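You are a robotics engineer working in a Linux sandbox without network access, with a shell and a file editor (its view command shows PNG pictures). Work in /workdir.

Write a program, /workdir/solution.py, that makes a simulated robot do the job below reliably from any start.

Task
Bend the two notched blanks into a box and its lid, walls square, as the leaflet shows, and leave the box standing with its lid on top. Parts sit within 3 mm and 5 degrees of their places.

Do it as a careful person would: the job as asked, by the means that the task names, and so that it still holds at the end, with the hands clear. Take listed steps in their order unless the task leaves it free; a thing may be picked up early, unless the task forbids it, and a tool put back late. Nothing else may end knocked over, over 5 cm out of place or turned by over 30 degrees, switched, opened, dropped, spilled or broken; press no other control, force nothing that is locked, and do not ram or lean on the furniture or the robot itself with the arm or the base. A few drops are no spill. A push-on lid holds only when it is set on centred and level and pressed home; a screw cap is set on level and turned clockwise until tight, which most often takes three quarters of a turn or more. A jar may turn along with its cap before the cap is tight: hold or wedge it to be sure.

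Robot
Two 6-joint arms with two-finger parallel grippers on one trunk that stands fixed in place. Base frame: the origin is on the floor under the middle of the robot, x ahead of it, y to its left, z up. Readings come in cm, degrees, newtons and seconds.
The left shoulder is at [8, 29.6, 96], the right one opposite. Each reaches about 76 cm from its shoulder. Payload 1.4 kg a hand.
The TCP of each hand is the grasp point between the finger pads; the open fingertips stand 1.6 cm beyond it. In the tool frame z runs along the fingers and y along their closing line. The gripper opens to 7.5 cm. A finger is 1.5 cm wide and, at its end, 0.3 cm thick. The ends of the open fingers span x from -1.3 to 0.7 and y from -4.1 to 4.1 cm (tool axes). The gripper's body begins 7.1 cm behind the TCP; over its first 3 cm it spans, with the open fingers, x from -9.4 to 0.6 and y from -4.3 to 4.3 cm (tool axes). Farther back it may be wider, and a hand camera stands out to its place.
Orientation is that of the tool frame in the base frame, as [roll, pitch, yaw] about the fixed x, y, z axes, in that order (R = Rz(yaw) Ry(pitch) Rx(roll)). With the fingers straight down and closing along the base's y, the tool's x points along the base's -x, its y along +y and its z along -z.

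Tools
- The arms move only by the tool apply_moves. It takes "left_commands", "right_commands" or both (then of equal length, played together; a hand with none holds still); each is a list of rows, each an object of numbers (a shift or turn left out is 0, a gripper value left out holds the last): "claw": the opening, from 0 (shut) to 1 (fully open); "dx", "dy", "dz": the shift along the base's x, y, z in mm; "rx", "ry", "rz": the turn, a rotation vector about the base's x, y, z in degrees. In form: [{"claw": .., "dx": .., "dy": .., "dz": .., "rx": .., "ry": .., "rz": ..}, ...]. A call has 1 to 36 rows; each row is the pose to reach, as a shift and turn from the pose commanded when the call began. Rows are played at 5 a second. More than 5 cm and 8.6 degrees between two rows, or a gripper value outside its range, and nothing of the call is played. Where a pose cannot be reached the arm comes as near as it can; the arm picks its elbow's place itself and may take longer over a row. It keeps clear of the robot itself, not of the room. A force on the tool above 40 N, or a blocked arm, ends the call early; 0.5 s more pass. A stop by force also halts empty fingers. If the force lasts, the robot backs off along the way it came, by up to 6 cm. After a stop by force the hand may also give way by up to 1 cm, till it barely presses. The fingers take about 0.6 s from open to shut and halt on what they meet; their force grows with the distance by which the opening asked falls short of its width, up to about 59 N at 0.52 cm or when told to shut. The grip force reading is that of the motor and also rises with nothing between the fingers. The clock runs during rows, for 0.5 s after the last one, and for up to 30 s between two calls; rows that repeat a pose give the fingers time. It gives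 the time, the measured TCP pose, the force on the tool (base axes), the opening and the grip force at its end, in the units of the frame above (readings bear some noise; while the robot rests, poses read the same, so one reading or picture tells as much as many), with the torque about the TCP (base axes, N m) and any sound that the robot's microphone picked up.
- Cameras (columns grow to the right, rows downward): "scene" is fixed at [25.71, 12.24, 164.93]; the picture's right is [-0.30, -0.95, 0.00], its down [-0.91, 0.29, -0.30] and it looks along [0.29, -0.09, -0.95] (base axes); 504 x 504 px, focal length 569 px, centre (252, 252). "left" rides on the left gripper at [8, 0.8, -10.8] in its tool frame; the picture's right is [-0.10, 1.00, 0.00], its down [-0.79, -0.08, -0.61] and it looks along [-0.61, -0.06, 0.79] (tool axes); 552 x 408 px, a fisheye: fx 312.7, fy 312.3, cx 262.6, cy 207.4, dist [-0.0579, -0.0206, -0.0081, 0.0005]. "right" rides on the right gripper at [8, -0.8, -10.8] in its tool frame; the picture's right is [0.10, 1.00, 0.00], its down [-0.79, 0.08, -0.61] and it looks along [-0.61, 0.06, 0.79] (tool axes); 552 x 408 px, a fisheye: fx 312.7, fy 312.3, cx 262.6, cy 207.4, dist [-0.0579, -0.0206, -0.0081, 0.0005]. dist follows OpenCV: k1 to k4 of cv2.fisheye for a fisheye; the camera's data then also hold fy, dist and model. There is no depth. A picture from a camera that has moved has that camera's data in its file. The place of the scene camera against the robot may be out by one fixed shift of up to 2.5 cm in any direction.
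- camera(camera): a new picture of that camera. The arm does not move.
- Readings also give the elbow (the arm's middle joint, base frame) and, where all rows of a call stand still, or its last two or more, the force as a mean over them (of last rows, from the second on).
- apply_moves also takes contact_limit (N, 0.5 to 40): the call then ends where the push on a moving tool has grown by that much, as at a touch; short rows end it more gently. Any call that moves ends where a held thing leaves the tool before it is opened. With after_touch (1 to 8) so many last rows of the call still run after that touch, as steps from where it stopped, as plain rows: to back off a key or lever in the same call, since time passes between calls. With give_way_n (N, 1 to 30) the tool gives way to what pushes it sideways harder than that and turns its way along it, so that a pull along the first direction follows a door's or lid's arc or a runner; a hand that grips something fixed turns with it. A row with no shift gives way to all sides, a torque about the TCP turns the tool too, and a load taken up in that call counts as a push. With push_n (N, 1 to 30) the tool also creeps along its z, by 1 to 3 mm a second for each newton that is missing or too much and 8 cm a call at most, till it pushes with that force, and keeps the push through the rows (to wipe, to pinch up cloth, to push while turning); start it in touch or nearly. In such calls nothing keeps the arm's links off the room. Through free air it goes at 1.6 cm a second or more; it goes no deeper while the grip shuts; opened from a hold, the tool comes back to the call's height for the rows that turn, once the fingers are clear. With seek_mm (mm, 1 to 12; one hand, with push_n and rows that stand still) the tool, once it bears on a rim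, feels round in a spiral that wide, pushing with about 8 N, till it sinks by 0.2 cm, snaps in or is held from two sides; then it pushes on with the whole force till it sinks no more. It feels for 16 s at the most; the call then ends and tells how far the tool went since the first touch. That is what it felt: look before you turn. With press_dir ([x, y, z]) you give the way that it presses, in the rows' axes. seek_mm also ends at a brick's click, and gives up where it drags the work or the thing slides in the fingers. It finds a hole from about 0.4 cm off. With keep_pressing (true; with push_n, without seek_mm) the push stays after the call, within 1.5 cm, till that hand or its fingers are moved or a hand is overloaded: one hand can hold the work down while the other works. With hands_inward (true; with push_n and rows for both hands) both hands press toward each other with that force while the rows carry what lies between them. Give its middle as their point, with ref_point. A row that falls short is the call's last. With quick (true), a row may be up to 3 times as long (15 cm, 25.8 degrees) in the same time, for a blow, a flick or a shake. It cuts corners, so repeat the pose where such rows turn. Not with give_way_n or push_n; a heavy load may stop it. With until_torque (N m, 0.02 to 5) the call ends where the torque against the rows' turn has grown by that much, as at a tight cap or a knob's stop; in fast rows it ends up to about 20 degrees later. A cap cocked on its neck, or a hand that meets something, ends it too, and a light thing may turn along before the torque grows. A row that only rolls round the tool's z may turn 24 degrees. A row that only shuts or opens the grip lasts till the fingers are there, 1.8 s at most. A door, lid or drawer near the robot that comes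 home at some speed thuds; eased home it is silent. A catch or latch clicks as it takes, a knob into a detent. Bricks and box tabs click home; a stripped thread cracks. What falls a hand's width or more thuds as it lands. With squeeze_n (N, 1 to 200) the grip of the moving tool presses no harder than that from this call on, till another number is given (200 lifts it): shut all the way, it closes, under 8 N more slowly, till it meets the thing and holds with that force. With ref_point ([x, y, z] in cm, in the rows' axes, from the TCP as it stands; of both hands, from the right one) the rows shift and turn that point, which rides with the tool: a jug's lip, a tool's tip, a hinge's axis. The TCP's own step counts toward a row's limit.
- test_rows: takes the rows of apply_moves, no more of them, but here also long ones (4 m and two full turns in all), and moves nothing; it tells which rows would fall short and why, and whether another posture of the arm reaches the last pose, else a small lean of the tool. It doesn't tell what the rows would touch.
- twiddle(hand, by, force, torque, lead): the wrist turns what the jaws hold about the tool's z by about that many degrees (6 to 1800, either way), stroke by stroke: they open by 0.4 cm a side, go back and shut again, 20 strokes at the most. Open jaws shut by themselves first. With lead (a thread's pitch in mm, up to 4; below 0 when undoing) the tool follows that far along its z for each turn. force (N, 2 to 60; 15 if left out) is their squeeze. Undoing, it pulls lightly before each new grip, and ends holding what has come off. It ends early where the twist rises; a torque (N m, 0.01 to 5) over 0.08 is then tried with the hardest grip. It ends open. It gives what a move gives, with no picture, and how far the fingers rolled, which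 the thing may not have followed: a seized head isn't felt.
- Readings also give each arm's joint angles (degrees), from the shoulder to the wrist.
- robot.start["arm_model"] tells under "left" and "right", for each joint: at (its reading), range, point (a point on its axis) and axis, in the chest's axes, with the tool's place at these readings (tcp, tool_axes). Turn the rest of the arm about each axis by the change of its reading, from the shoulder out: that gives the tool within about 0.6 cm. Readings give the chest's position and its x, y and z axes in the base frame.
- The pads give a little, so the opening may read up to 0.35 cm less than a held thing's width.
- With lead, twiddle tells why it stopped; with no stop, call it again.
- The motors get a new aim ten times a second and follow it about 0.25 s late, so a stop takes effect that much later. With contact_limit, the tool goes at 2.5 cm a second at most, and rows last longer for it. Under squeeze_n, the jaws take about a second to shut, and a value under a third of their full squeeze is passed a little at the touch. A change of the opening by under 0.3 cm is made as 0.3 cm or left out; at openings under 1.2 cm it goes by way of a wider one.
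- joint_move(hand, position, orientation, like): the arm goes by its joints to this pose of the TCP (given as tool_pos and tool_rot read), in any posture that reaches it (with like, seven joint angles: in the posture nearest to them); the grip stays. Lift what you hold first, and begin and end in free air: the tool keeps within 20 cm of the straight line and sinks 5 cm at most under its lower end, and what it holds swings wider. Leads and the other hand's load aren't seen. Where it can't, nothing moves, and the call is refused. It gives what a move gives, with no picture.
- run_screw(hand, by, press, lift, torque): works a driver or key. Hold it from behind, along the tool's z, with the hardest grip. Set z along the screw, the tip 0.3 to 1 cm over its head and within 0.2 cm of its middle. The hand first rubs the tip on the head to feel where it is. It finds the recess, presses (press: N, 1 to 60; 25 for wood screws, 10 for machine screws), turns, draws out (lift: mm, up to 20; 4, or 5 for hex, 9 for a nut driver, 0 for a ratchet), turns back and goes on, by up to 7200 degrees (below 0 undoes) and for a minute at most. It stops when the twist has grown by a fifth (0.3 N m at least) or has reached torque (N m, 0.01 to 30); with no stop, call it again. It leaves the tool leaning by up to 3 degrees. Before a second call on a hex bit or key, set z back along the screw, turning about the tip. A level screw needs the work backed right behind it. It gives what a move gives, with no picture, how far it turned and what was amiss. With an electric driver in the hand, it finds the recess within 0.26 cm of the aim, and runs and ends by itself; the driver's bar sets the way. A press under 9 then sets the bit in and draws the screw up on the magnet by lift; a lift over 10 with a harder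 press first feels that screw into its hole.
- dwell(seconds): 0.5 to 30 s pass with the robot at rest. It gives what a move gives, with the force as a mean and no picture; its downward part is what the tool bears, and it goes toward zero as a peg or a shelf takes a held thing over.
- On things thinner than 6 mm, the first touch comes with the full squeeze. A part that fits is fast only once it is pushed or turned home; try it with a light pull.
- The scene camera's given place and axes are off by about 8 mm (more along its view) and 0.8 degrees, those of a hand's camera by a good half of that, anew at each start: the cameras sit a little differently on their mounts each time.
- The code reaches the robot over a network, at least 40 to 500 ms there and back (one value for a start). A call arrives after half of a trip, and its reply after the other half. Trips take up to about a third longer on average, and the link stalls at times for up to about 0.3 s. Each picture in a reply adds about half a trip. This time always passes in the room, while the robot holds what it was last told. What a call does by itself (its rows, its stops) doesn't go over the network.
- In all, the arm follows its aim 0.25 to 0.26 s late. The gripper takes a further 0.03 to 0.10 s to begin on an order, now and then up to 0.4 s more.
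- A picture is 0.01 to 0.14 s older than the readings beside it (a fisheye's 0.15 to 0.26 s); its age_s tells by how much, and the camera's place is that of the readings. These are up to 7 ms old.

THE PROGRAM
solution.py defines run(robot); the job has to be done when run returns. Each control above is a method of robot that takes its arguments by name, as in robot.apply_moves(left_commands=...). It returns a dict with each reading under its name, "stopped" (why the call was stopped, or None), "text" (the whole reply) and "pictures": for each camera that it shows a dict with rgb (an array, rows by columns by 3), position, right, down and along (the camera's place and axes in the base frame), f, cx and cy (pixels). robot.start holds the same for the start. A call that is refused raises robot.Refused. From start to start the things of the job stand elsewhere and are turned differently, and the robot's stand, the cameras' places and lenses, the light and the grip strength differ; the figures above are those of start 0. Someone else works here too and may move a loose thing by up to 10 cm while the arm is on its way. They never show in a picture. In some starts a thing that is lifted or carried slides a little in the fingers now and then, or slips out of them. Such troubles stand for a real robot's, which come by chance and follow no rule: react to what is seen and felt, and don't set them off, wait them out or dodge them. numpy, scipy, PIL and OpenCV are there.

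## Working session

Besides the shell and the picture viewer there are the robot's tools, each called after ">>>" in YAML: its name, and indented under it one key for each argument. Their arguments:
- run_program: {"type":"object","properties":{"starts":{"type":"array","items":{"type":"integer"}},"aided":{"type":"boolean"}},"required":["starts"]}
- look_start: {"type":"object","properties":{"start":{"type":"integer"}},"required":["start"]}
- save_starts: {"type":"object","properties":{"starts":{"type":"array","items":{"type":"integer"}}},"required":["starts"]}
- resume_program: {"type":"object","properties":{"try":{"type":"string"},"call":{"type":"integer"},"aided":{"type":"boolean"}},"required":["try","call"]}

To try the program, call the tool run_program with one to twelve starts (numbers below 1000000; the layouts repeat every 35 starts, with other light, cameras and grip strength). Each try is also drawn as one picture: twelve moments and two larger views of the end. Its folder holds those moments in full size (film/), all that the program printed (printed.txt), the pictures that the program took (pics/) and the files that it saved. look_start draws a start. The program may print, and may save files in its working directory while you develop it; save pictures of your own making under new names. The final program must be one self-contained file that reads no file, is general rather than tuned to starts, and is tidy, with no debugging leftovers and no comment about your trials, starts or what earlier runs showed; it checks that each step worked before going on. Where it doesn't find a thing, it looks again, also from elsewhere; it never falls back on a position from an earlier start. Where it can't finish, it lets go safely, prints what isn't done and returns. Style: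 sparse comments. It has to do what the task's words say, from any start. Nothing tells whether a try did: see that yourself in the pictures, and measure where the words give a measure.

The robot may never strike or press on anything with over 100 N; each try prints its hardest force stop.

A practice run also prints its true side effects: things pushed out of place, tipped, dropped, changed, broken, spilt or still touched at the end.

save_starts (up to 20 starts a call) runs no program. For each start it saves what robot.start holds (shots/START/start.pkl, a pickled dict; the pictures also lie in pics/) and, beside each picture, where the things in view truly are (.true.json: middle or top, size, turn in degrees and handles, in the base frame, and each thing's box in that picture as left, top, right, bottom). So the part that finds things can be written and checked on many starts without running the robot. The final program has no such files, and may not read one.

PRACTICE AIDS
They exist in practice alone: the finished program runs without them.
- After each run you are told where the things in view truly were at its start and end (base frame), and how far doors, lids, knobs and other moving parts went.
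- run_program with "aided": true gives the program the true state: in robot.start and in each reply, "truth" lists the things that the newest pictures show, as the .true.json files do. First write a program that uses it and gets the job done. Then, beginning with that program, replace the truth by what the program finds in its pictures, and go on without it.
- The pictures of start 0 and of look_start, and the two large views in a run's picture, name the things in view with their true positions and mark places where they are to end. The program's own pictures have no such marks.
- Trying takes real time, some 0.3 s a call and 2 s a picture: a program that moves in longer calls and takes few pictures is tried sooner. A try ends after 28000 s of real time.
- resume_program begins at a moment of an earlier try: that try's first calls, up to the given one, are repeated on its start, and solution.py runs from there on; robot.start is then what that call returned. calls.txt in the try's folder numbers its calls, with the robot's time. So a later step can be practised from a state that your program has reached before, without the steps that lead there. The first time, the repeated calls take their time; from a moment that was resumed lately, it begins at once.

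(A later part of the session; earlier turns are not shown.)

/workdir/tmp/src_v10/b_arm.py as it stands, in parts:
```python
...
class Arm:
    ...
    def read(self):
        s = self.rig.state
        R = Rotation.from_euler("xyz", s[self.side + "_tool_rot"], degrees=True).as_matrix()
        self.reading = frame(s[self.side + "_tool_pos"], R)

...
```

```bash
cd /workdir && cat src/e_world.py
```

```text
# ---------------------------------------------------------------- what is where

JOINT_ERROR = vec(1.0, 1.4, 1.6, 3.0, 1.7, 2.7)
LOCAL_ERROR = vec(0.4, 0.4, 0.3, 0.1, 0.1, 0.13)


def hand_spheres(gap):
    """Centres and radii in the tool frame; the fingers come first."""
    rows = [(x, s * (gap / 2 + y), z, 0.05 * (1.5 - z)) for z in (1.5, 0.5, -0.7, -2, -3.8, -5.8) for s in (-1, 1)
            for x, y in np.linspace(*finger_corners(z), 3)]
    rows += [(x, y, -8.4, 2.0) for x in (-0.8, -4.4, -8.1) for y in (-3.3, 0, 3.3)]
    rows += [(-4.4, 0, z, 3.3) for z in (-11.5, -14.5, -17.5)]
    rows += [(1.5, 0, -12, 1.2), (4.5, 0, -12, 1.2), (8.7, 0, -11.7, 2.6)]
    return np.array(rows)[:, :3], np.array(rows)[:, 3]


FINGERS = slice(0, 36)
TRUNK = shift(z=45.5), vec(15.7, 45, 40)


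def arm_spheres(arm, q, gap, load=None):
    T, points, axes = arm.chain(q)
    centres, radii = hand_spheres(gap)
    if load is not None:
        centres, radii = np.vstack([centres, apply(load.seat, load.hull())]), np.r_[radii, np.full(64, 0.5)]
    shoulder, elbow, wrist, motor = (points[..., i, :] for i in (1, 2, 3, 4))
    links = [motor, motor + 2.2 * unit(motor - apply(T, (-4.4, 0, -16.7))), wrist, (motor + wrist) / 2]
    links += [wrist + t * (elbow - wrist) for t in (0.2, 0.4, 0.6, 0.8, 1)] + [(shoulder + elbow) / 2]
    return np.concatenate([apply(T, centres), np.stack(links, -2)], -2), np.r_[radii, 3.6, 3.6, 4.3, 3.6, 3.8, 3.8, 3.8, 4, 5, 4.5]


def apart(a, b):
    """The least distance between two sets of spheres, for each set in the stack `a`."""
    d = cdist(a[0].reshape(-1, 3), b[0]).reshape(a[0].shape[:-1] + (-1,))
    return (d - a[1][:, None] - b[1]).min((-1, -2))


def distance(P, solids):
    d = np.full(P.shape[:-1], 99.0)
    for T, half in solids:
        q = np.abs((P - T[:3, 3]) @ T[:3, :3]) - half
        d = np.minimum(d, norm(np.maximum(q, 0)) + np.minimum(q.max(-1), 0))
    return d


def sheet_solids(tray, but=None):
    return [(frame(c, np.stack([unit(a), unit(b), unit(np.cross(a, b))], 1)), vec(norm(a), norm(b), SHEET / 2))
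            for i, (c, a, b) in enumerate(placed(tray.pose, tray.plates(tray.angles))) if i - 1 != but]


def outer_solid(tray):
    return tray.pose @ shift(z=-tray.wall / 2), vec(*tray.reach[:2], tray.wall / 2)


def block_solid(tray):
    return tray.block @ shift(z=-tray.block_height / 2 - 0.05), vec(tray.reach[0] - 0.1, tray.reach[1] - 0.1, tray.block_height / 2)


def overlap(tray, T, solids):
    """The share of the tray's core that would lie within these solids."""
    return (distance(apply(T, 0.6 * tray.hull()[::3] - 0.2 * tray.wall * UP), solids) < 0).mean(-1)


class World:
    """The parts' poses and the arms' errors, kept by one Kalman filter."""

    def __init__(self, rig):
        self.rig, self.rng = rig, np.random.default_rng(1)
        self.box, self.lid = self.trays = Tray("box", 14.0, 5.36, 3.6, 4.4), Tray("lid", 14.4, 5.85, 2.2, 3.0)
        self.slot = {rig.left: 0, rig.right: 12, self.box: 24, self.lid: 34}
        self.spread = np.diag(np.r_[JOINT_ERROR, LOCAL_ERROR, JOINT_ERROR, LOCAL_ERROR, np.ones(20)] ** 2)
        for tray in self.trays:
            self.forget(self.part(tray, 6, 4), 0.1)
        self.baulk = self.bare = None

    @property
    def known(self):
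        return [tray for tray in self.trays if tray.seat is not None]

    @property
    def bench(self):
        return np.mean([tray.block[2, 3] - tray.block_height - SHEET / 2 for tray in self.known] or [76])

    @property
    def covered(self):
        """Whether the lid lies over the box."""
        both = len(self.known) == 2 and self.lid.holder is None and self.box.holder is None
        return both and norm((self.lid.pose - self.box.pose)[:2, 3]) < 2

    def on_bench(self, tray):
        return slant(tray.pose) < 6 and apply(tray.pose, tray.hull())[:, 2].min() < self.bench + 1.2

    def load(self, arm):
        return next((tray for tray in self.trays if tray.holder is arm), None)

    def part(self, tray, first=0, count=10):
        return np.arange(count) + self.slot[tray] + first

    def forget(self, i, doubt):
        self.spread[i, :] = self.spread[:, i] = 0
        self.spread[i, i] = np.square(doubt)

    def loosen(self, tray, tilt=0.0, yaw=0.0, xy=0.0, z=0.0):
        i = self.part(tray, 0, 6)
        self.spread[i, i] += vec(tilt, tilt, yaw, xy, xy, z) ** 2

    def place(self, tray, T, tilt, yaw, xy, z):
        tray.pose = T
        self.forget(self.part(tray, 0, 6), vec(tilt, tilt, yaw, xy, xy, z))

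    def close_box(self):
        """The lid should now sit on the box, which it has drawn along; the two share their errors."""
        box, lid = self.trays
        box.pose = frame([*lid.pose[:2, 3], box.pose[2, 3]], box.pose[:3, :3])
        lid.pose = lid_seat(box.pose, box)
        self.loosen(box, yaw=3, xy=0.4)
        self.spread[self.part(lid, 0, 6), :] = self.spread[self.part(box, 0, 6), :]
        self.spread[:, self.part(lid, 0, 6)] = self.spread[:, self.part(box, 0, 6)]
        self.loosen(lid, 4, 1, 0.2, 0.7)

    def hand_over(self, tray, arm):
        """From now on the tray rides in this hand, or with None rests where it is."""
        T = tray.pose
        tray.vacated, tray.holder = tray.block, arm
        self.place(tray, T, 2, 2, 0.5, 0.5)
        for flap in LONG:
            self.swing(tray, flap, 90, 1)

    def swing(self, tray, flap, angle, doubt):
        tray.angles[flap] = np.clip(angle, 0, 92)
        self.forget(self.part(tray, 6 + flap, 1), doubt)

    def unsettle(self, arm, fresh=False):
        """Under a changing load the joints' play shifts the hand unread."""
        i = self.part(arm, 6, 6)
        if fresh:
            arm.local = np.zeros(6)
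            self.forget(i, LOCAL_ERROR)
        else:
            self.spread[i, i] += vec(0.7, 0.7, 0.7, 0.3, 0.3, 0.3) ** 2

    def flap_doubt(self, tray):
        return np.sqrt(np.diag(self.spread)[self.part(tray, 6, 4)])

    def picture(self, camera):
        return View(self.rig.robot.camera(camera=camera)["pictures"][camera])

    def view(self, arm):
        """A new picture of this hand's camera, posed in the true frame, with the robot masked out."""
        view = self.picture(arm.side)
        arm.reading = view.pose @ inv(arm.given_mount)
        d, i = between(arm.seen_at, arm.reading), self.part(arm, 6, 6)
        lasting = np.exp(-norm(d[3:]) / 12 - norm(d[:3]) / 35)
        arm.seen_at, arm.local = arm.reading, arm.local * lasting
        self.spread[i, :] *= lasting
        self.spread[:, i] *= lasting
        self.spread[i, i] += (1 - lasting ** 2) * LOCAL_ERROR ** 2
        view.pose = arm.pose @ arm.mount
        view.hide([apply(inv(arm.mount), P) for P in gripper_pieces(arm.gap)], 3)
        other = self.rig.other(arm)
        centres, radii = arm_spheres(other, other.joints, other.gap)
        balls = centres[FINGERS.stop:, None] + radii[FINGERS.stop:, None, None] * unit(cuboid((-1, 1), (-1, 1), (-1, 1)))
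        view.hide([apply(inv(view.pose), P) for P in [apply(other.pose, P) for P in gripper_pieces(other.gap)] + list(balls)], 6)
        return view

    def screens(self, tray):
        """Whatever else may hide this tray's edges."""
        plates = [p for other in self.known for p in placed(other.block, other.block_plates())]
        return plates + [p for other in self.known if other is not tray for p in placed(other.pose, other.plates(other.angles))]

    def relative(self, arm, tray):
        """How the filter's state changes the tray as this arm's hand sees it."""
        H, origin = np.zeros((10, len(self.spread))), tray.pose[:3, 3]
        H[:, self.part(tray)] = np.eye(10)
        for each, sign in [(arm, -1)] + [(tray.holder, 1)] * (tray.holder is not None):
            T, points, axes = each.chain(each.joints)
            points, axes = np.vstack([points] + [T[:3, 3]] * 3), np.vstack([axes, np.eye(3)])
            H[:6, self.part(each, 0, 9)] += sign * np.c_[axes, np.radians(np.cross(axes, origin - points))].T
            H[3:6, self.part(each, 9, 3)] += sign * np.eye(3)
        return H

    def doubt(self, arm, tray):
        H = self.relative(arm, tray)
        return float(np.sqrt(np.trace((H @ self.spread @ H.T)[3:6, 3:6])))

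    def match(self, arm, view, tray):
        """The best fit of the tray's edges to this view, within the doubt about its pose."""
        view.pose = arm.pose @ arm.mount
        H, others = self.relative(arm, tray), self.screens(tray)
        S = H @ self.spread @ H.T + 1e-6 * np.eye(10)
        fits = [fit_tray(view, tray, S, others, x) for x in [np.zeros(10)] + rough_fits(view, tray, S, others)]
        if self.flap_doubt(tray).max() > 4:
            x = swung_flaps(view, tray, max(fits).change, self.flap_doubt(tray), others)
            fits.append(fit_tray(view, tray, S, others, x, (3, 2, 2, 1.5)))
        return max(fits), H, S

    def observe(self, arm, view, tray, least=0.0):
        """Corrects the state by the tray's edges in this view; tells whether they were found."""
        fit, H, S = self.match(arm, view, tray)
        keep(side=arm.side, name=tray.name, cam=view.pose, T=tray.pose, angles=tray.angles, S=S, x=fit.change, others=self.screens(tray), share=fit.share, count=fit.count, hidden=cv2.imencode('.png', view.clear_to)[1])  # dev
        note('  see', arm.side[0], tray.name, int(100 * fit.share), fit.count, 'chi', round(fit.change @ inv(S) @ fit.change), fit.change[:6].round(1).tolist(), (tray.angles + fit.change[6:]).round().astype(int).tolist())  # dev
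        if fit.share < max(least, 0.62 if tray.angles[LONG].min() > 80 else 0.72) or fit.count < 40 or fit.change @ inv(S) @ fit.change > 80:
            return False
        gain = self.spread @ H.T @ inv(S)
        self.spread = self.spread - gain @ (S - inv(inv(S) + fit.information)) @ gain.T
        self.spread = (self.spread + self.spread.T) / 2
        d = gain @ fit.change
        for each in self.known:
            each.pose, each.angles = nudge(each.pose, d[self.part(each)]), np.minimum(each.angles + d[self.part(each, 6, 4)], 92)
        for each in self.rig.arms:
            each.offsets, each.local = each.offsets + d[self.part(each, 0, 6)], each.local + d[self.part(each, 6, 6)]
        return True

    def look(self, arm, tray):
        return self.observe(arm, self.view(arm), tray)

    def choose(self, views, tray, poses, doubts, least, merit=0.0):
        """Puts the tray at the one of these poses that fits the views (arm: view) best, if that fits well."""
        before, merits = (tray.seat, self.spread.copy()), []
        for T in poses:
            self.place(tray, T, *doubts)
            fits = [self.match(arm, view, tray)[0] for arm, view in views.items()]
            merits.append(sum(fit.merit for fit in fits) * any(fit.share >= least for fit in fits))
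        if len(merits) > 1: note('  choose', np.array(merits).round())  # dev
        if max(merits, default=0) > max(merit, 0):
            self.place(tray, poses[np.argmax(merits)], *doubts)
            if any([self.observe(arm, view, tray, least) for arm, view in views.items()]):
                return True
        tray.seat, self.spread = before
        return False

    def find(self, arm, view, tray):
        """Searches the whole view for a tray that lies on its block; tells whether it is there."""
        view.pose = arm.pose @ arm.mount
        poses = search(view, tray, self.bench + tray.block_height)
        if tray.seat is not None:
            poses = [T @ BOTH_WAYS[int(T[:3, 0] @ tray.pose[:3, 0] < 0)] for T in poses if norm((T - tray.pose)[:2, 3]) < 16]
        if tray is self.box and self.lid.seat is not None and self.lid.holder is None:
            poses = [T for T in poses if norm((T - self.lid.pose)[:2, 3]) > 3]
        return self.choose({arm: view}, tray, poses, (0.2, 4, 2, 2), 0.78)

    def tinness(self, view, near):
        """From -1 to 1, how much bluer than the bench each pixel is."""
        ground = apply(shift(*near[:2, 3], self.bench), cuboid((-16, 4), (-14, 14), (0, 0)))
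        return np.clip((np.median(sample(view.warmth, view.project(ground))) - view.warmth - 0.16) / 0.08, -1, 1)

    def filled(self, views, tray):
        """The solids that this tray cannot be in: the other tray and block, and its own block if that shows bare."""
        tops = [view.project(apply(tray.block, cuboid((-5, 5), (-1.5, 1.5), (0, 0)))) for view in views]
        bare = sum(sample(self.tinness(view, tray.block), u) @ view.shows(u, 20) for view, u in zip(views, tops)) < 0
        return [solid for other in self.known if other is not tray for solid in (block_solid(other), outer_solid(other))] + [block_solid(tray)] * int(bare)

    def fallen_poses(self, views, tray, spread, filled):
        """Likely poses of a folded tray that may have come to rest in any way, about so far from its last place."""
        rng, count, half = self.rng, 60000, vec(*tray.reach[:2], tray.wall / 2)
        last, outline = tray.pose, cuboid((-1, 1), (-1, 1), (-1, 1))
        outline = outline[(np.abs(outline) == 1).sum(1) > 1] * half
        solids, ground = filled + [block_solid(tray)] + self.solids(self.trays), shift(*last[:2, 3], self.bench)
        tins = [self.tinness(view, last) for view in views]

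        def often(share):
            return rng.random(count) < share

        T = turn(z=heading(last) + rng.normal(0, 45, count)) @ turn(y=rng.normal(0, 15, count) * often(0.4))
        T = T @ turn(x=np.where(often(0.4), rng.uniform(0, 180, count), 90 * often(0.25)))
        T = shift(*rng.normal(0, spread, (2, count)), np.abs(T[:, 2, :3]) @ half + rng.uniform(0, 5, count) * often(0.25)) @ ground @ T
        T = T[:, None]
        for reach, kept in ((9, 1500), (7, 500), (5, 200), (3, 100), (2, 50), (1, 50), (1, 50)):
            flat = T.reshape(-1, 4, 4)
            score = np.mean([rate_outlines(view, edge_maps(view, reach), tin, half, flat) for view, tin in zip(views, tins)], 0)
            P = apply(flat, outline)
            clear = np.minimum(distance(P, solids), P[..., 2] - self.bench).min(1)
            score -= 15 * np.maximum(np.abs(clear) - 0.1 * reach - 0.2, 0) + 40 * overlap(tray, flat @ shift(z=half[2]), filled)
            score = score.reshape(T.shape[:2])
            order = np.argsort(-score.max(1))[:kept]
            best, score = T[order, score[order].argmax(1)], score[order].max(1)
            T = nudge(best[:, None], (0.03 + 0.06 * reach) * vec(9, 9, 9, 1, 1, 1) * rng.standard_normal((kept, 15000 // kept, 6)))
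            T[:, 0] = best
        poses = []
        for P, s in zip(best, score):
            if s > score[0] - 4 and all(cdist(apply(P, outline), apply(Q, outline)).min(1).max() > 1 for Q in poses):
                poses.append(P)
                note('  fallen?', float(s), P[:3, 3].round(1), round(heading(P)), round(slant(P)))  # dev
        return [P @ turn(x=180 * over) @ shift(z=tray.wall / 2) for P in poses[:3] for over in (0, 1)]

    def find_fallen(self, views, more, tray, spread):
        """Searches for a tray that has left its block, also in more views from before; tells whether it is found."""
        filled = self.filled(more + list(views.values()), tray)
        poses = self.fallen_poses(more + list(views.values()), tray, spread, filled)
        if tray is self.lid and self.box.seat is not None and self.box.holder is None and self.box.rim_up:
            poses.append(lid_seat(self.box.pose, self.box))
        last = tray.pose
        if not self.choose(views, tray, poses, (5, 4, 0.7, 0.7), 0.65):
            return False
        tray.side_known, tray.lost = False, overlap(tray, tray.pose, filled) > 0.15 and not (tray is self.lid and self.covered)
        if tray.lost:
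            tray.pose = last
        return not tray.lost

    def find_baulk(self, views):
        """The front foot of the dark timber behind the blanks; tells whether it was seen."""
        x, yaw, y = np.meshgrid(np.arange(40, 80, 0.25), np.arange(-10, 10.1, 1), np.arange(-22, 30, 1.0), indexing="ij")
        x, scores = x - y * np.tan(np.radians(yaw)), []
        for view in views:
            u = [view.project(np.stack([x + dx, y, 0 * y + self.bench], -1)) for dx in (-0.7, 0.7, 4)]
            before, foot, face = (sample(np.log(view.grey + 10), v) for v in u)
            seen = np.all([view.shows(v) for v in u], 0)
            scores.append((np.clip(before - np.maximum(foot, face), 0, 1) * seen).sum(-1) / (seen.sum(-1) + 6))
        k = np.unravel_index(np.sum(scores, 0).argmax(), x.shape[:2])
        note('baulk', np.array([s[k] for s in scores]), float(x[k][22]), float(yaw[k][0]))  # dev
        if max(score[k] for score in scores) > 0.25:
            self.baulk = shift(x[k][22] - 0.5, 0, self.bench) @ turn(z=yaw[k][0])
        return self.baulk is not None

    def find_room(self, views):
        """A map of how far each place on the bench is from anything that doesn't look like bare bench."""
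        P = np.stack(np.meshgrid(np.arange(10, 70, 0.5), np.arange(-40, 50, 0.5), [self.bench], indexing="ij"), -1)[:, :, 0]
        off = distance(P, [block_solid(tray) for tray in self.known])
        bare = (off < 4) | (self.bare is not None and self.bare > 0)
        for view in views:
            u = view.project(P)
            seen = view.shows(u)
            around = seen & (off > 3) & (off < 9)
            if around.sum() > 200:
                light, warmth = np.log(sample(view.grey, u) + 10), sample(view.warmth, u)
                bare |= seen & (np.abs(light - np.median(light[around])) < 0.28) & (np.abs(warmth - np.median(warmth[around])) < 0.13)
        bare = cv2.medianBlur(bare.astype("u1"), 3)
        self.bare = cv2.distanceTransform(np.pad(bare[1:-1, 1:-1], 1), cv2.DIST_L2, 5) / 2

    def bareness(self, P):
        return sample(self.bare, (P[..., 1::-1] - (-40, 10)) * 2, 1, 0)

    def margin(self, P):
        """How far these points are from anything else on the bench."""
        return np.minimum(self.bareness(P), distance(P, self.solids([tray for tray in self.known if tray.holder])))

    def solids(self, but=()):
        fixed = [TRUNK]
        if self.baulk is not None:
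            fixed += [(self.baulk @ shift(15, 0, 4.5), vec(15, 70, 4.5)),
                      (self.baulk @ shift(1.6, 0, 9) @ turn(y=16) @ shift(10, 0, 15), vec(10, 70, 15))]
        for tray in self.known:
            fixed += [block_solid(tray)] * (tray not in but or tray.vacated is not None) + sheet_solids(tray) * (tray not in but)
        return fixed

    def room(self, spheres, touched=None, carried=None):
        """The free distance around an arm; its fingers may be at the `touched` tray."""
        P, radii = spheres
        d = np.minimum(distance(P, self.solids((touched, carried))), P[..., 2] - self.bench - np.where(radii > 1, 1.0, -0.8))
        if touched is not None and touched.holder is None:
            body = P[..., FINGERS.stop:, :]
            d[..., FINGERS.stop:] = np.minimum(d[..., FINGERS.stop:], distance(body, sheet_solids(touched) + [block_solid(touched)]))
        return (d - radii).min(-1)
```

```bash
cd /workdir && sed -n 1,125p src/d_tray.py; cat tmp/t9.py; cat tmp/v1.py; cat tmp/t8.py
```

```text
# ---------------------------------------------------------------- the blanks

SHEET = 0.07
FAR, LEFT, NEAR, RIGHT = range(4)
LONG, ENDS = [LEFT, RIGHT], [NEAR, FAR]
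OUTWARD = np.array([(1, 0, 0), (0, 1, 0), (-1, 0, 0), (0, -1, 0)], float)
HINGE = np.cross(UP, OUTWARD)


class Tray:
    """A blank: its floor is the x-y plane of `pose`, and its four flaps fold toward -z."""

    def __init__(self, name, length, width, wall, block_height):
        self.name, self.wall, self.block_height = name, wall, block_height
        self.reach = vec(length, width, length, width) / 2
        self.span = vec(width, length, width, length) / 2
        self.angles = np.zeros(4)
        self.seat = self.holder = self.vacated = self.home = None
        self.resting = None  # the end flap that lies on the block, after the blank has shifted along it
        self.side_known, self.lost, self.formed = True, False, False
        self.pressings = 0  # how often the end walls have been pressed against the block
        self.torque = 6.8 * self.span  # N cm that bend each flap, about
        self.bearable = np.minimum(2.4 * self.span * wall, 33)  # newtons; pressed harder, a fingertip digs in
        self.grip_depth = 0.4 + 0.6 * wall
        rows = []
        for i, span in enumerate(self.span):
            for u in np.arange(0.25 - span, span - 0.2, 0.25):
                rows += [(i, u, wall, 0), (i, u, 0, 2)]
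            rows += [(i, s * span, r, s) for r in np.arange(0.3, wall - 0.15, 0.2) for s in (-1, 1)]
        rows = np.array(sorted(rows, key=lambda row: (row[0], row[3])))
        self.flap, self.u, self.r = rows[:, 0].astype(int), rows[:, 1], rows[:, 2]
        self.kind = rows[:, 3].astype(int)
        self.edge = 4 * self.flap + self.kind + 1

    @property
    def pose(self):
        return self.seat if self.holder is None else self.holder.pose @ self.seat

    @pose.setter
    def pose(self, T):
        self.seat = T if self.holder is None else inv(self.holder.pose) @ T

    @property
    def folded(self):
        return self.angles.min() > 80

    @property
    def crosswise(self):
        return abs(abs(heading(self.pose)) - 90) < 33

    @property
    def rim_up(self):
        """In a hand: whether its rim would be up with the fingers pointing down."""
        return self.seat[2, 2] < 0 if self.holder is None else self.seat[2, 2] > 0

    @property
    def block(self):
        """The pose of the top of its forming block."""
        return self.pose if self.vacated is None else self.vacated

    def lose(self):
        """It has left its block and may have come to rest in any way."""
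        self.vacated, self.side_known, self.lost = self.block, False, True

    def face(self, rim):
        """The frame of its floor or of its rim, with z pointing away from the tray."""
        return shift(z=-self.wall) @ turn(x=180) if rim else np.eye(4)

    def axes(self, angles):
        """Each flap's direction from its hinge, and its outer normal."""
        c, s = np.cos(np.radians(angles))[:, None], np.sin(np.radians(angles))[:, None]
        return c * OUTWARD - s * UP, s * OUTWARD + c * UP

    def points(self, angles):
        i = self.flap
        return self.reach[i, None] * OUTWARD[i] + self.u[:, None] * HINGE[i] + self.r[:, None] * self.axes(angles)[0][i]

    def plates(self, angles):
        """Middle and half sides of the floor and the flaps."""
        way = self.axes(angles)[0] * self.wall / 2
        return [(0 * UP, self.reach[0] * OUTWARD[0], self.reach[1] * OUTWARD[1])] + [
            (self.reach[i] * OUTWARD[i] + way[i], way[i], self.span[i] * HINGE[i]) for i in range(4)]

    def hull(self):
        """Points all over the folded tray, in its own frame."""
        return cuboid((-self.reach[0], self.reach[0]), (-self.reach[1], self.reach[1]), (-self.wall, 0))

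    def block_plates(self):
        x, y, z = (self.reach[0] - 0.1) * OUTWARD[0], (self.reach[1] - 0.1) * OUTWARD[1], UP * (self.block_height / 2 - 0.05)
        middle = -UP * (self.block_height / 2 + 0.05)
        return [(middle + s * n, a, b) for n, a, b in ((x, y, z), (y, x, z), (z, x, y)) for s in (-1, 1)]


def placed(T, plates):
    return [(apply(T, c), T[:3, :3] @ a, T[:3, :3] @ b) for c, a, b in plates]


def blocked(Q, plates, slack):
    """Which of these points, in camera axes, lie behind one of the plates."""
    hit, distance = np.zeros(len(Q), bool), np.linalg.norm(Q, axis=1)
    for c, a, b in plates:
        n = unit(np.cross(a, b))
        t = (c @ n) / (Q @ n + 1e-9)
        X = t[:, None] * Q - c
        hit |= ((t > 0) & ((1 - t) * distance > 0.35) & (np.abs(X @ unit(a)) < np.linalg.norm(a) + slack)
                & (np.abs(X @ unit(b)) < np.linalg.norm(b) + slack))
    return hit


def visible_edges(view, tray, T, angles, others):
    """The tray's edge samples that the view shows: index, thickness offset, pixel, outward normal."""
    X = inv(view.pose) @ T
    i, kind = tray.flap, tray.kind
    way, face = (v[i] for v in tray.axes(angles))
    fold, side = (kind == 2)[:, None], (np.abs(kind) == 1)[:, None]
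    Q = apply(X, tray.points(angles))
    sight = unit(-Q) @ X[:3, :3]
    along = np.where(side, way, HINGE[i])
    outward = np.where(fold, unit(face + UP), np.where(side, kind[:, None] * HINGE[i], way))
    across = np.cross(along, sight)
    across *= np.sign((across * outward).sum(1))[:, None]
    extra = SHEET / 2 * np.where(fold, face + UP, face * np.sign((face * across).sum(1))[:, None])
    Q = Q + extra @ X[:3, :3].T
exec(open('/workdir/tmp/v1.py').read().split("if __name__")[0])
def sweep(tray,flaps):
    return np.vstack([tray.points(np.where(np.isin(range(4),flaps),a,tray.angles))[np.isin(tray.flap,flaps)][::2] for a in np.arange(0,91,3)])
im=np.full((4*200,5*260,3),255,'u1')
for lay in range(20):
    job=layout(lay); w=job.world; b,l=w.trays
    P=apply(b.pose,sweep(b,LONG)); d=distance(P,sheet_solids(l)).min()
    l.angles[LONG]=90; d2=distance(P,sheet_solids(l)).min(); l.angles[:]=90; d3=distance(P,sheet_solids(l)).min(); l.angles[:]=0
    print(lay,round(d,1),round(d2,1),round(d3,1),end=' | ')
    for t,c in((l,(255,0,0)),(b,(0,0,255))):
        for C,a,bb in placed(t.pose,t.plates(t.angles)):
            Q=np.array([C+s*a+u*bb for s,u in((1,1),(1,-1),(-1,-1),(-1,1))]); m=(b.pose[:2,3]+l.pose[:2,3])/2
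            cv2.polylines(im,[np.round(np.c_[130-(Q[:,1]-m[1])*6+lay%5*260,100-(Q[:,0]-m[0])*6+lay//5*200]).astype('i4')],True,c,1)
    cv2.putText(im,str(lay),(lay%5*260+5,lay//5*200+20),0,.6,(0,0,0),1)
cv2.imwrite('tmp/m.png',im)
import sys
exec(open('/workdir/dev/tools.py').read())
exec(open('/workdir/dev/devlog.py').read())
def at(run,call,name,L=None):
    S=pickle.load(open(f'/workdir/runs/{run}/snaps.pkl','rb')); R=Replay(L or run); R.i=call
    LOG[:]=[dict(r={})]; NOTES.clear()
    job,args=restore(R,S[call,name]); return job,args,R
def truth_after(L,i,tray):
    w=tray.name; out=[None]*4
    for e in L[i:]:
        T={t['name']:t for t in e['r'].get('truth',[])}
        for k,a in enumerate(('first end','second long','second end','first long')):
            if out[k] is None: out[k]=T.get(f'{a} {w} flap',{}).get('now')
    return out
if __name__=='__main__':
  for run in sys.argv[1:]:
    L=load(run); S=list(pickle.load(open(f'/workdir/runs/{run}/snaps.pkl','rb')))
    for (c0,n0),(c,n) in zip(S,S[1:]):
        if n0=='press_home' and n=='survey':
            out=[]
            for sig in (2.5,12):
                job,_,R=at(run,c,n,L); tray=job.lid if job.box.formed else job.box
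                for f in ENDS: job.world.swing(tray,f,88,sig)
                try: job.survey()
                except BaseException as e: out.append(repr(e)[:30])
                out.append((tray.angles[[0,2]].round().tolist(),job.world.flap_doubt(tray)[[0,2]].round(1).tolist()))
            print(run,c,tray.name,*out,truth_after(L,c,tray)[::2])
exec(open('/workdir/tmp/v1.py').read().split("if __name__")[0])
for lay in range(int(sys.argv[1]),20,4):
    job=layout(lay); w=job.world; t=job.lid; job.box.angles[:]=90; t.angles[LONG]=90
    t.pose=shift(*t.pose[:3,3]-(0,3,0))@turn(z=80); out=[]
    for a in (72,55,45):
        t.angles[ENDS]=a; HALFWAY=(a,35,a,35); NOTES.clear()
        try: plan_fold(w,t,ENDS); out.append(NOTES[-1].split(']')[1][10:])
        except Trouble: out.append('-')
    print(lay,out)
```

```bash
cd /workdir && (time python3 tmp/v1.py 077_start16 076_start12 > tmp/o1.txt 2>&1 &  python3 tmp/v1.py 077_start15 076_start7 076_start2 > tmp/o2.txt 2>&1; wait); cat tmp/o1.txt tmp/o2.txt | cut -c1-220; sed -n 125,286p src/d_tray.py | grep -n -A22 "def swung_flaps"
```

```text
077_start16 159 box ([90.0, 88.0], [0.5, 0.4]) ([90.0, 88.0], [0.5, 0.4]) [90.9, 90.3]
077_start16 415 lid ([89.0, 87.0], [1.1, 1.6]) ([70.0, 86.0], [1.0, 1.4]) [64.2, 87.3]
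076_start12 167 box ([89.0, 88.0], [1.0, 0.8]) ([89.0, 86.0], [1.1, 0.8]) [90.7, 90.5]
076_start12 500 lid ([83.0, 85.0], [0.9, 0.8]) ([81.0, 74.0], [0.9, 0.8]) [81.5, 73.0]
076_start12 563 lid ([83.0, 78.0], [1.0, 0.7]) ([83.0, 73.0], [1.0, 0.8]) [81.6, 73.1]
076_start12 626 lid ([91.0, 87.0], [1.0, 0.6]) ([92.0, 87.0], [1.0, 0.7]) [93.6, 88.7]
077_start15 151 box ([89.0, 89.0], [0.5, 0.7]) ([55.0, 89.0], [0.5, 0.8]) [90.2, 91.0]
077_start15 439 lid ([88.0, 85.0], [0.6, 1.6]) ([88.0, 82.0], [0.7, 1.9]) [89.8, 63.2]
077_start15 539 lid ([89.0, 84.0], [0.7, 1.6]) ([90.0, 76.0], [0.7, 1.3]) [89.8, 63.5]
077_start15 596 lid ([89.0, 85.0], [0.7, 1.5]) ([90.0, 59.0], [0.8, 1.0]) [89.8, 63.7]
077_start15 732 lid ([89.0, 89.0], [0.6, 0.8]) ([90.0, 54.0], [0.6, 1.0]) [91.6, 90.8]
076_start7 146 box ([91.0, 88.0], [0.7, 0.6]) ([42.0, 88.0], [1.0, 0.6]) [90.3, 90.9]
076_start7 477 lid ([88.0, 88.0], [1.8, 1.0]) ([92.0, 87.0], [2.8, 1.1]) [94.2, 88.0]
076_start2 138 box ([90.0, 88.0], [0.4, 0.5]) ([90.0, 47.0], [0.4, 0.8]) [90.5, 91.0]
076_start2 384 lid ([90.0, 89.0], [1.3, 1.2]) ([90.0, 90.0], [1.5, 1.3]) [91.7, 89.3]
52:def swung_flaps(view, tray, x, doubt, others):
53-    """The change x with each doubtful flap swung to where its edges show best."""
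54-    x, steps = x.copy(), np.arange(-1.5, 1.6, 0.5)
55-    for flap in np.flatnonzero(doubt > 4):
56-        scores = {}
57-        for angle in range(0, 94, 3):
58-            x[6 + flap] = change = angle - tray.angles[flap]
59-            if abs(change) < 4 * doubt[flap]:
60-                index, _, u, n = visible_edges(view, tray, nudge(tray.pose, x), tray.angles + x[6:], others)
61-                own = (tray.flap[index] == flap) & (tray.kind[index] != 2)
62-                strength = edge_strength(view, u[own], n[own], steps).max(1)
63-                scores[change] = (np.minimum(strength / 0.05, 2) - 1).sum() - 0.5 * (change / doubt[flap]) ** 2
64-        x[6 + flap] = max(scores, key=scores.get, default=0)
65-    return x
66-
67-
68-class Fit(namedtuple("Fit", "merit change information share count")):
69-    """A change of pose and angles, the picture's information about it, and the share and number
70-    of the visible samples that found an edge."""
71-
72-    def __gt__(self, other):
73-        return self.merit > other.merit
74-
real	0m27.957s
user	0m27.423s
sys	0m0.132s
```

```bash
cd /workdir && python3 tmp/t9.py; grep -n -B2 -A42 "plan lid" runs/077_start16/notes.txt | tail -62 | cut -c1-190
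```

```text
0 5.6 7.8 7.8 | 1 7.5 9.6 9.6 | 2 6.1 8.1 8.2 | 3 6.3 7.6 8.3 | 4 0.8 2.9 2.9 | 5 3.4 5.5 5.5 | 6 0.0 1.7 1.7 | 7 6.5 8.3 8.5 | 8 7.6 9.8 9.8 | 9 10.7 12.9 12.9 | 10 2.5 4.6 4.6 | 11 0.0 1.6 1.6 | 12 0.1 1.9 2.0 | 13 0.0 0.0 0.4 | 14 6.5 7.3 8.2 | 15 2.2 4.3 4.3 | 16 3.8 5.7 5.9 | 17 7.9 9.4 10.0 | 18 1.1 3.2 3.2 | 19 5.7 6.9 7.6 | 261-[347]     l at 33.16 r 1.60 hold 0.70 [ 0. -0.] F [-1.  1. 10.] | [35. 90. 38. 90.]
262-[347]     r at 37.42 r 1.65 hold 0.77 [ 0. -0.] F [-2.  1. 13.] | [35.1 90.3 37.6 90.1] [45.9 -18.5 79.0] 76.0 180 [45.9 -18.6 77.5]
263-[349]   see l lid 98 185 chi 3 [-0.0, 0.1, -0.2, -0.0, -0.0, -0.0] [44, 90, 30, 90]
264-[350]   see r lid 96 238 chi 0 [-0.0, -0.2, 0.2, -0.1, -0.0, -0.1] [44, 90, 31, 90]
265-[350]     l at 42.19 r 1.60 hold 0.72 [ 0. -0.] F [-1.  0. 12.] | [44. 90. 31. 90.]
266-[350]     r at 40.58 r 1.65 hold 0.74 [ 0. -0.] F [-0. -1. 12.] | [44.4 90.3 43.5 90.1] [45.9 -18.5 79.0] 76.0 180 [45.9 -18.6 77.5]
267-[352]   see l lid 99 188 chi 7 [-0.0, 0.0, -0.1, -0.0, -0.0, -0.0] [49, 90, 30, 90]
268-[353]   see r lid 95 234 chi 0 [-0.0, -0.0, 0.1, 0.0, 0.0, -0.1] [49, 90, 30, 90]
269-[353]     l at 47.39 r 1.58 hold 0.75 [0. 0.] F [-0.  3. 12.] | [49. 90. 30. 90.]
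270-[353]     r at 45.75 r 1.65 hold 0.75 [0. 0.] F [-1. -1. 12.] | [50.2 90.3 51.4 90.1] [45.9 -18.5 79.0] 76.0 180 [45.9 -18.5 77.5]
271-[354]   bent True [50.3 90.3 51.5 90.1] [45.9 -18.5 79.0] 76.0 180 [45.9 -18.5 77.5] [47. 90. 46. 90.] [0. 0.] [0. 0.]
272-[360]   see l box 89 276 chi 2 [0.3, 0.2, 0.2, 0.1, 0.0, -0.3] [90, 90, 89, 89]
273-[360]   see r box 87 263 chi 1 [0.1, 0.1, -0.3, -0.0, 0.1, 0.0] [90, 90, 89, 89]
274-[360]   see r lid 99 257 chi 1 [0.1, 0.0, 0.5, 0.2, 0.0, -0.0] [49, 90, 51, 90]
275-[360]   see l lid 98 190 chi 1 [-0.0, 0.1, -0.2, -0.1, -0.0, 0.1] [49, 90, 51, 90]
276-[364]   see l box 100 277 chi 2 [0.0, 0.3, -0.2, -0.2, -0.1, -0.1] [90, 90, 89, 89]
277-[364]   see r box 91 177 chi 3 [0.2, 0.1, 0.2, -0.2, 0.2, -0.0] [90, 90, 89, 89]
278-[364]   see r lid 97 303 chi 1 [0.0, 0.1, -0.1, -0.0, -0.0, 0.0] [49, 90, 51, 90]
279-[364]   see l lid 97 273 chi 1 [0.0, 0.1, -0.1, 0.0, 0.0, -0.0] [49, 90, 51, 90]
280:[364] plan lid [5.8 3.6 8.5] 0 [-17.9, 0.3, -37.7, 0.2, 1.4, 0.0] N 13/14 lead [6, 10] 2 [19.1, 1.3, 177.0, 0.2, 1.7, 0.0] N 12/11 lead [6, 8]
281-[369]   see l lid 93 163 chi 1 [-0.0, 0.3, 0.1, -0.1, 0.0, 0.0] [49, 90, 51, 90]
282-[370]   see r lid 96 114 chi 4 [-0.3, 0.1, 0.0, -0.2, -0.1, -0.2] [49, 90, 50, 90]
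283-[380]   see l lid 100 166 chi 2 [0.4, 0.2, -0.3, -0.3, -0.2, -0.0] [50, 90, 47, 90]
284-[381]   see r lid 96 97 chi 2 [-0.2, -0.0, 0.8, -0.1, -0.0, -0.2] [50, 90, 50, 90]
285-[381]     l at 48.13 r 1.58 hold 0.79 [ 0.2 -0.1] F [2. 2. 9.] | [50. 90. 50. 90.]
286-[381]     r at 45.99 r 1.86 hold 0.56 [0.1 0.1] F [1. 0. 9.] | [50.3 90.3 51.7 90.1] [45.9 -18.5 79.0] 76.0 180 [45.9 -18.5 77.5]
287-[383]   see l lid 98 164 chi 0 [0.2, 0.1, 0.3, -0.1, -0.0, -0.0] [53, 90, 56, 90]
288-[384]   see r lid 97 98 chi 1 [0.0, 0.4, -0.2, -0.0, -0.1, -0.1] [53, 90, 54, 90]
289-[384]     l at 51.91 r 1.63 hold 0.75 [ 0.3 -0.2] F [-1. -3. 11.] | [53. 90. 54. 90.]
290-[384]     r at 58.62 r 2.20 hold 0.34 [ 0.5 -0.2] F [3. 2. 7.] | [53.1 90.3 57.1 90.1] [45.9 -18.5 79.0] 76.0 180 [45.9 -18.5 77.5]
291-[386]   see l lid 98 168 chi 0 [0.1, -0.0, -0.1, -0.0, -0.1, -0.0] [60, 90, 60, 90]
292-[387]   see r lid 95 97 chi 1 [-0.1, 0.5, -0.0, -0.1, -0.1, -0.1] [60, 90, 55, 90]
293-[387]     l at 58.31 r 1.58 hold 0.99 [ 0.2 -0. ] F [ 0. -4. 10.] | [60. 90. 55. 90.]
294-[387]     r at 63.74 r 2.21 hold 0.35 [ 0.6 -0.2] F [ 3. -2.  7.] | [59.9 90.3 57.6 90.1] [45.9 -18.6 79.0] 76.0 180 [45.9 -18.6 77.5]
295-[389]   see l lid 97 165 chi 1 [-0.5, 0.2, -0.1, -0.1, -0.0, 0.0] [61, 90, 61, 90]
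296-[390]   see r lid 100 102 chi 1 [-0.2, 0.1, -0.1, -0.1, -0.0, 0.1] [61, 90, 54, 90]
297-[390]     l at 59.99 r 1.30 hold 1.28 [-0.1 -0.3] F [ 1.  1. 14.] | [61. 90. 54. 90.]
298-[390]     r at 62.96 r 2.25 hold 0.34 [ 0.6 -0.2] F [4. 2. 8.] | [61.4 90.3 57.7 90.1] [45.9 -18.6 79.1] 76.0 179 [45.9 -18.6 77.5]
299-[392]   see l lid 98 169 chi 0 [0.1, -0.0, -0.2, -0.1, 0.0, -0.0] [62, 90, 64, 90]
300-[393]   see r lid 97 99 chi 2 [-0.2, -0.6, 0.0, 0.0, 0.0, 0.0] [62, 90, 55, 90]
301-[393]     l at 60.48 r 1.32 hold 1.26 [-0.  -0.2] F [ 1. -4. 14.] | [62. 90. 55. 90.]
302-[393]     r at 63.39 r 2.21 hold 0.34 [ 0.6 -0.2] F [ 6. -4.  9.] | [62.0 90.3 57.9 90.1] [45.9 -18.6 79.1] 76.0 179 [45.9 -18.6 77.5]
303-[395]   see l lid 98 171 chi 4 [-1.4, 0.5, 0.1, -0.1, -0.0, 0.2] [63, 90, 73, 90]
304-[396]   see r lid 96 81 chi 2 [-0.5, 0.3, -0.1, -0.0, -0.1, 0.3] [63, 90, 71, 90]
305-[396]     l at 62.77 r 1.36 hold 1.24 [-0. -0.] F [ 1. -1. 16.] | [63. 90. 71. 90.]
306-[396]     r at 77.83 r 2.29 hold 0.64 [ 0.6 -0.2] F [ 3. -3.  9.] | [62.8 90.3 74.3 90.1] [45.9 -18.6 79.4] 76.0 177 [45.9 -18.6 77.5]
307-[398]   see l lid 50 80 chi 2 [0.2, 0.4, -0.0, 0.2, -0.0, 0.2] [81, 90, 92, 90]
308-[399]   see r lid 62 56 chi 21 [0.6, 1.3, -2.4, -0.5, -0.6, 0.4] [83, 90, 98, 90]
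309-[399]     l at 80.27 r 1.44 hold 1.45 [0.1 0.2] F [ 0. -4. 11.] | [83. 90. 92. 90.]
310-[399]     r at 120.62 r 0.66 hold 2.13 [ 0.6 -0.5] F [-3. -3.  7.] | [64.0 90.3 87.3 90.1] [46.0 -17.9 82.2] 76.0 154 [45.9 -18.6 77.5]
311-[400]     home [16, 16] [6.4, 10.8] [64.1 90.3 87.3 90.1] [46.1 -17.9 82.2] 76.0 154 [45.9 -18.6 77.5]
312-[401]     home [16, 16] [3.2, 7.6] [64.1 90.3 87.3 90.1] [46.1 -17.9 82.2] 76.0 154 [45.9 -18.6 77.5]
313-[402]     home [16, 16] [1.7, 7.8] [64.1 90.3 87.3 90.1] [46.0 -17.9 82.2] 76.0 154 [45.9 -18.6 77.5]
314-[403]     home [16, 16] [0.7, 5.4] [64.1 90.3 87.3 90.1] [46.0 -17.9 82.2] 76.0 154 [45.9 -18.6 77.5]
315-[404]     home [16, 16] [1.2, 5.2] [64.1 90.3 87.3 90.1] [46.0 -17.9 82.2] 76.0 154 [45.9 -18.6 77.5]
316-[405]     home [16, 16] [1.0, 3.3] [64.1 90.3 87.3 90.1] [46.0 -17.9 82.2] 76.0 154 [45.9 -18.6 77.5]
317-[406]     home [16, 16] [-1.2, 1.8] [64.1 90.3 87.3 90.1] [46.0 -17.9 82.2] 76.0 154 [45.9 -18.6 77.5]
318-[407]     home [16, 16] [0.9, 1.5] [64.1 90.3 87.3 90.1] [46.0 -17.9 82.2] 76.0 154 [45.9 -18.6 77.5]
319-[408]     home [16, 16] [-0.9, 1.5] [64.1 90.3 87.3 90.1] [46.0 -17.9 82.2] 76.0 154 [45.9 -18.6 77.5]
320-[409]     home [16, 16] [0.6, -1.8] [64.1 90.3 87.3 90.1] [46.0 -17.9 82.2] 76.0 154 [45.9 -18.6 77.5]
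321-[410]   see l lid 50 80 chi 1 [-0.1, 0.1, 0.5, 0.2, 0.0, -0.0] [87, 90, 92, 90]
322-[411]   see r lid 42 52 chi 1 [0.1, 0.2, 0.1, -0.2, -0.0, 0.1] [83, 90, 92, 90]
```

```bash
cd /workdir && python3 - <<'E'
import re
for run in '077_start15 077_start16 076_start12 076_start7 076_start2'.split():
    L=open(f'runs/{run}/notes.txt').read().split('\n')
    for i,l in enumerate(L):
        if '    home [' in l and '    home [' not in L[i+1]:
            j=i
            while '    home [' in L[j]: j-=1
            f=lambda s:re.sub(r'\s+',' ',s)
            sh=lambda a:[x.split()[4] for x in a if ' see ' in x]
            print(run, 'before',sh(L[j-3:j]),f(L[j-1])[:28],f(L[j])[5:28],'| after',sh(L[i+1:i+3]), f(L[i+3])[5:38], f(L[i+4])[5:38], f(L[i+4]).split('|')[1][:52])
E
grep -n "plan lid" runs/077_start15/notes.txt | cut -c1-170
```

```text
077_start15 before ['93', '96'] [138] l at 81.59 r 2.80 hold  r at 74.61 r 2.84 hold | after ['95', '98']  l at 89.43 r 2.83 hold 1.16 [ 0.  r at 89.13 r 2.83 hold 1.47 [ 0.  
077_start15 before ['44', '43'] [425] l at 90.48 r 1.72 hold  r at 96.88 r 1.70 hold | after ['43', '57']  l at 85.48 r 2.10 hold 0.31 [ 0.  r at 97.27 r 1.85 hold 1.96 [0.1  [89.8 89.5 63.2 89.2] [41.2 1.1 82.3] -75.0 153 [41
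077_start15 before ['32', '65'] [506] l at 80.20 r 2.04 hold  r at 119.69 r 0.66 hol | after ['31', '52']  l at 79.97 r 2.24 hold 0.48 [0.6  r at 112.07 r 0.66 hold 2.09 [0.  [89.8 92.2 63.5 89.3] [41.2 1.1 82.3] -75.0 153 [41
077_start15 before ['48', '49'] [565] l at 86.87 r 1.93 hold  r at 92.11 r 1.77 hold | after ['51', '45']  l at 82.72 r 2.22 hold 0.57 [ 0.  r at 91.78 r 1.95 hold 1.44 [0.2  [89.8 92.2 63.7 89.3] [41.2 1.0 82.6] -75.0 154 [41
077_start15 before ['95', '100'] [700] l at 88.73 r 1.85 hold  r at 88.93 r 2.14 hold | after ['96', '100']  l at 89.89 r 1.96 hold 0.80 [0.2  r at 90.87 r 2.15 hold 0.68 [ 0.  [91.8 92.2 90.9 89.4] [41.4 0.3 79.1] -76.0 180 [41
077_start16 before ['98', '95'] [146] l at 81.29 r 2.72 hold  r at 80.24 r 2.71 hold | after ['98', '96']  l at 90.22 r 2.83 hold 1.19 [0.1  r at 87.43 r 2.68 hold 1.33 [-0.  
077_start16 before ['50', '62'] [399] l at 80.27 r 1.44 hold  r at 120.62 r 0.66 hol | after ['50', '42']  l at 84.64 r 1.71 hold 1.19 [0.3  r at 112.72 r 0.66 hold 2.22 [ 0  [64.2 90.3 87.3 90.1] [46.0 -17.9 82.2] 76.0 154 [4
076_start12 before ['94', '72'] [153] l at 78.94 r 2.43 hold  r at 78.62 r 2.45 hold | after ['88', '80']  l at 90.64 r 2.78 hold 0.82 [0.1  r at 95.57 r 2.12 hold 2.58 [-0.  
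076_start12 before ['84', '82'] [487] l at 79.74 r 2.00 hold  r at 74.15 r 2.27 hold | after ['84', '65']  l at 89.01 r 2.06 hold 1.11 [0.4  r at 104.48 r 1.38 hold 1.87 [-0  [81.5 89.5 72.9 89.7] [46.3 -8.5 80.5] 75.0 169 -
076_start12 before ['0', '76'] [530] l at 92.58 r 1.80 hold  r at 85.90 r 2.18 hold | after ['0', '79']  l at 92.56 r 1.90 hold 1.51 [ 0.  r at 85.44 r 2.21 hold 0.59 [ 0.  [81.5 89.5 73.1 89.7] [46.1 -8.9 81.2] 74.0 163 -
076_start12 before ['98', '97'] [595] l at 80.48 r 1.74 hold  r at 74.86 r 1.51 hold | after ['100', '88']  l at 93.43 r 2.05 hold 1.41 [0.2  r at 89.55 r 1.72 hold 0.88 [0.   [93.9 89.5 88.8 89.7] [46.2 -8.6 79.3] 74.0 178 [46
076_start7 before ['92', '97'] [134] l at 79.04 r 2.66 hold  r at 81.05 r 2.73 hold | after ['95', '94']  l at 94.27 r 2.76 hold 1.31 [-0.  r at 92.06 r 2.79 hold 1.80 [0.1  
076_start7 before ['100', '94'] [463] l at 83.84 r 1.77 hold  r at 84.89 r 1.65 hold | after ['95', '100']  l at 96.70 r 1.74 hold 1.66 [0.1  r at 87.82 r 2.11 hold 1.03 [ 0.  [94.2 90.0 88.0 89.9] [47.4 -14.2 79.6] 86.0 176 -
076_start2 before ['96', '92'] [125] l at 86.62 r 2.70 hold  r at 83.60 r 2.73 hold | after ['97', '97']  l at 90.59 r 2.65 hold 1.13 [ 0.  r at 89.32 r 2.77 hold 1.52 [-0.  [90.5 91.2 91.0 89.9] [37.8 7.3 80.5] 84.0 180 [37.
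076_start2 before ['100', '98'] [372] l at 86.80 r 1.40 hold  r at 79.20 r 1.69 hold | after ['99', '100']  l at 92.80 r 1.41 hold 1.14 [-0.  r at 93.83 r 1.80 hold 1.05 [ 0.  [91.8 86.1 89.1 93.8] [38.4 -12.8 79.2] -76.0 178 [
142:[177] plan lid [6.1 5.8 4.5] 1 [-9.1, -27.4, 21.1, 0.6, 1.7, -2.2] N 27/27 lead [14, 9] 3 [16.3, -16.6, -11.3, 1.0, 1.8, -2.2] N 26/26 lead [11, 10]
178:[214] plan lid [6.3 5.8 3. ] 1 [-24.0, -35.2, 36.2, -0.0, 1.8, 0.0] N 26/29 lead [11, 15] 3 [-12.3, -18.8, -32.8, 0.7, 1.8, 0.0] N 29/29 lead [9, 12]
237:[299] plan lid [3.3 2.9 9.8] 2 [25.6, -8.4, 110.4, 0.4, 1.7, 0.8] N 11/13 lead [5, 4] 0 [4.1, 0.8, 90.5, 0.6, 1.8, 0.8] N 12/12 lead [1, 4]
275:[346] plan lid [4.2 3.7 7.6] 2 [45.0, -10.1, 137.3, 0.2, 1.9, -0.8] N 10/11 lead [6, 9] 0 [-11.2, -33.8, -3.8, 0.6, 1.7, -0.8] N 11/11 lead [7, 7]
301:[386] plan lid [4.2 3.8 8.3] 2 [37.2, -14.8, 144.4, 0.1, 1.8, -1.6] N 11/12 lead [5, 9] 0 [-3.4, -18.3, 5.0, 0.4, 1.7, -1.6] N 12/11 lead [6, 7]
364:[486] plan lid [ 4.2  3.8 13.2] 2 [43.9, 4.6, 132.3, 0.4, 1.9, -1.6] N 10/11 lead [8, 8] 0 [-19.2, 3.8, -1.1, 0.2, 1.8, -1.6] N 11/11 lead [7, 7]
400:[547] plan lid [4.2 3.8 9.2] 2 [35.9, 4.8, 133.4, 0.4, 1.8, -1.6] N 10/11 lead [8, 8] 0 [-5.3, -38.3, 6.3, 0.6, 1.7, -1.6] N 12/11 lead [8, 7]
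440:[643] plan lid [ 4.2  3.6 12.3] 2 [46.7, -8.6, 136.9, 0.2, 1.9, -0.8] N 10/11 lead [8, 8] 0 [-14.7, -2.0, -0.9, 0.2, 1.7, -0.8] N 11/11 lead [7, 8]
458:[671] plan lid [4.2 3.8 4.5] 2 [40.5, 14.3, 126.3, 0.6, 1.9, -1.6] N 10/11 lead [6, 8] 0 [36.7, -34.4, 59.4, 0.8, 1.9, -1.6] N 11/11 lead [7, 6]
```

```bash
cd /workdir && cp -r src tmp/src_v11 && sed -n 275,296p src/f_plan.py && sed -n 95,186p src/b_arm.py | grep -n -A14 "def move\|def slide\|def settle" | cut -c1-170 | head -70; grep -n "def lack" -A4 src/a_geom.py
```

```text
def pokes(point):
    """Poses of the shut hand with its fingertips at this point, and what each costs by itself."""
    way, lean, roll = (v.ravel() for v in np.meshgrid((-50, -25, 0, 25, 50), (-20, 0, 15, 30, 45), (0, 90, 180, 270)))
    return frame(point) @ turn(z=way) @ turn(y=-lean) @ turn(z=roll) @ DOWN @ frame(-TIP_MIDDLE), (lean / 35) ** 2


def rate_pokes(world, arm, tray, T):
    """The cost of each way (a column of poses) that comes down beside or into the tray and then pushes it, up to each pose."""
    q, room = arm.solve(T)
    clear = world.room(arm_spheres(arm, q, 0), carried=tray)
    clear[:2] = world.room(arm_spheres(arm, q[:2], 0))
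    return np.maximum.accumulate(4 * lack(room - 2, 20) + 4 * lack(np.maximum(clear, 0.2 * clear), 1.2)) + 99 * (world.load(arm) is not None)


def plan_shoving(world, tray):
    """How to push a tray from behind, or drag it from within, to where it can be gripped:
    the hand, its first and last pose, and the tray's shift."""
    (x, y), others, plans, costs = tray.reach[:2], world.solids([tray]), [], []
    kinds = [(flap, -x - 1.8, 1.2) for flap in ENDS]  # the way, and the fingertips' start and free run along it
    if tray.side_known and tray.rim_up:
        kinds += [(flap, x - 3, 2.3) for flap in ENDS] + [(flap, 0, y - 0.7) for flap in LONG]
    far, (grips, grip_cost) = vec(1, 2, 3.5, 5, 8, 11, 14, 17), carrying_grips(tray, tray.rim_up)
25:    def slide(self, T, step=1.0):
26-        """A straight move through free air."""
27-        return self.rig.move({self: self.aims(line(self.pose, T, step))})
28-
29-    def anchor(self):
30-        """After a stop the commanded pose is only roughly known; a joint move sets it anew."""
31-        angles = Rotation.from_matrix(self.aim[:3, :3]).as_euler("xyz", degrees=True)
32-        try:
33-            self.rig.note_reply(self.rig.robot.joint_move(hand=self.side, position=self.aim[:3, 3].tolist(), orientation=angles.tolist(),
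34-                                                          like=list(self.rig.state[self.side + "_joint angles"])))
35-            self.adrift = False
36-        except self.rig.robot.Refused:
37-            self.aim = self.reading
38-
39:    def settle(self, T, within=0.07, tries=3):
40-        """Moves on until the tool is there, as friction leaves it short of its aim."""
41-        for _ in range(tries):
42-            e = between(self.pose, T)
43-            if np.abs(e[3:]).max() < within and np.abs(e[:3]).max() < 8 * within:
44-                break
45-            self.rig.move({self: [nudge(self.aim, 0.8 * e)]})
46-
47-    def jaws(self, gap, force=200):
48-        return self.rig.move({self: [self.aim]}, rows=4, gap=gap, squeeze_n=force)
49-
50-
51-class Rig:
52-    def __init__(self, robot):
53-        self.robot = robot
--
65:    def move(self, paths, step=4.5, rows=1, gap=None, **options):
66-        """Plays the paths (arm: aims) together; tells whether they ran to their ends."""
67-        plans = {}
68-        for arm, path in paths.items():
69-            plan = plans[arm] = [arm.aim]
70-            for T in path:
71-                d = between(plan[-1], arm.reachable(T))
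72-                n = max(int(max(norm(d[:3]) / 8, norm(d[3:]) / step)) + 1, rows)
73-                plan += list(nudge(plan[-1], d * np.arange(1, n + 1)[:, None] / n))
74-        count = max(map(len, plans.values())) + 1
75-        for first in range(0, count, 36):
76-            played = {arm: [plan[min(i, len(plan) - 1)] for i in range(first, min(first + 36, count) + 1)] for arm, plan in plans.items()}
77-            claw = {} if gap is None else {"claw": gap / 7.5}
78-            commands = {arm.side + "_commands": [dict(zip(ROW_KEYS, (between(arm.aim, T) * (1, 1, 1, 10, 10, 10)).tolist()), **claw)
79-                                                 for T in poses[1:]] for arm, poses in played.items()}
85:def lack(value, wanted):
86-    """0 where the value is as large as wanted, 1 where it is 0, and steeply more below."""
87-    return np.maximum(1 - value / wanted, 0) ** 2 + 30 * np.maximum(-value / wanted, 0)
88-
89-
```

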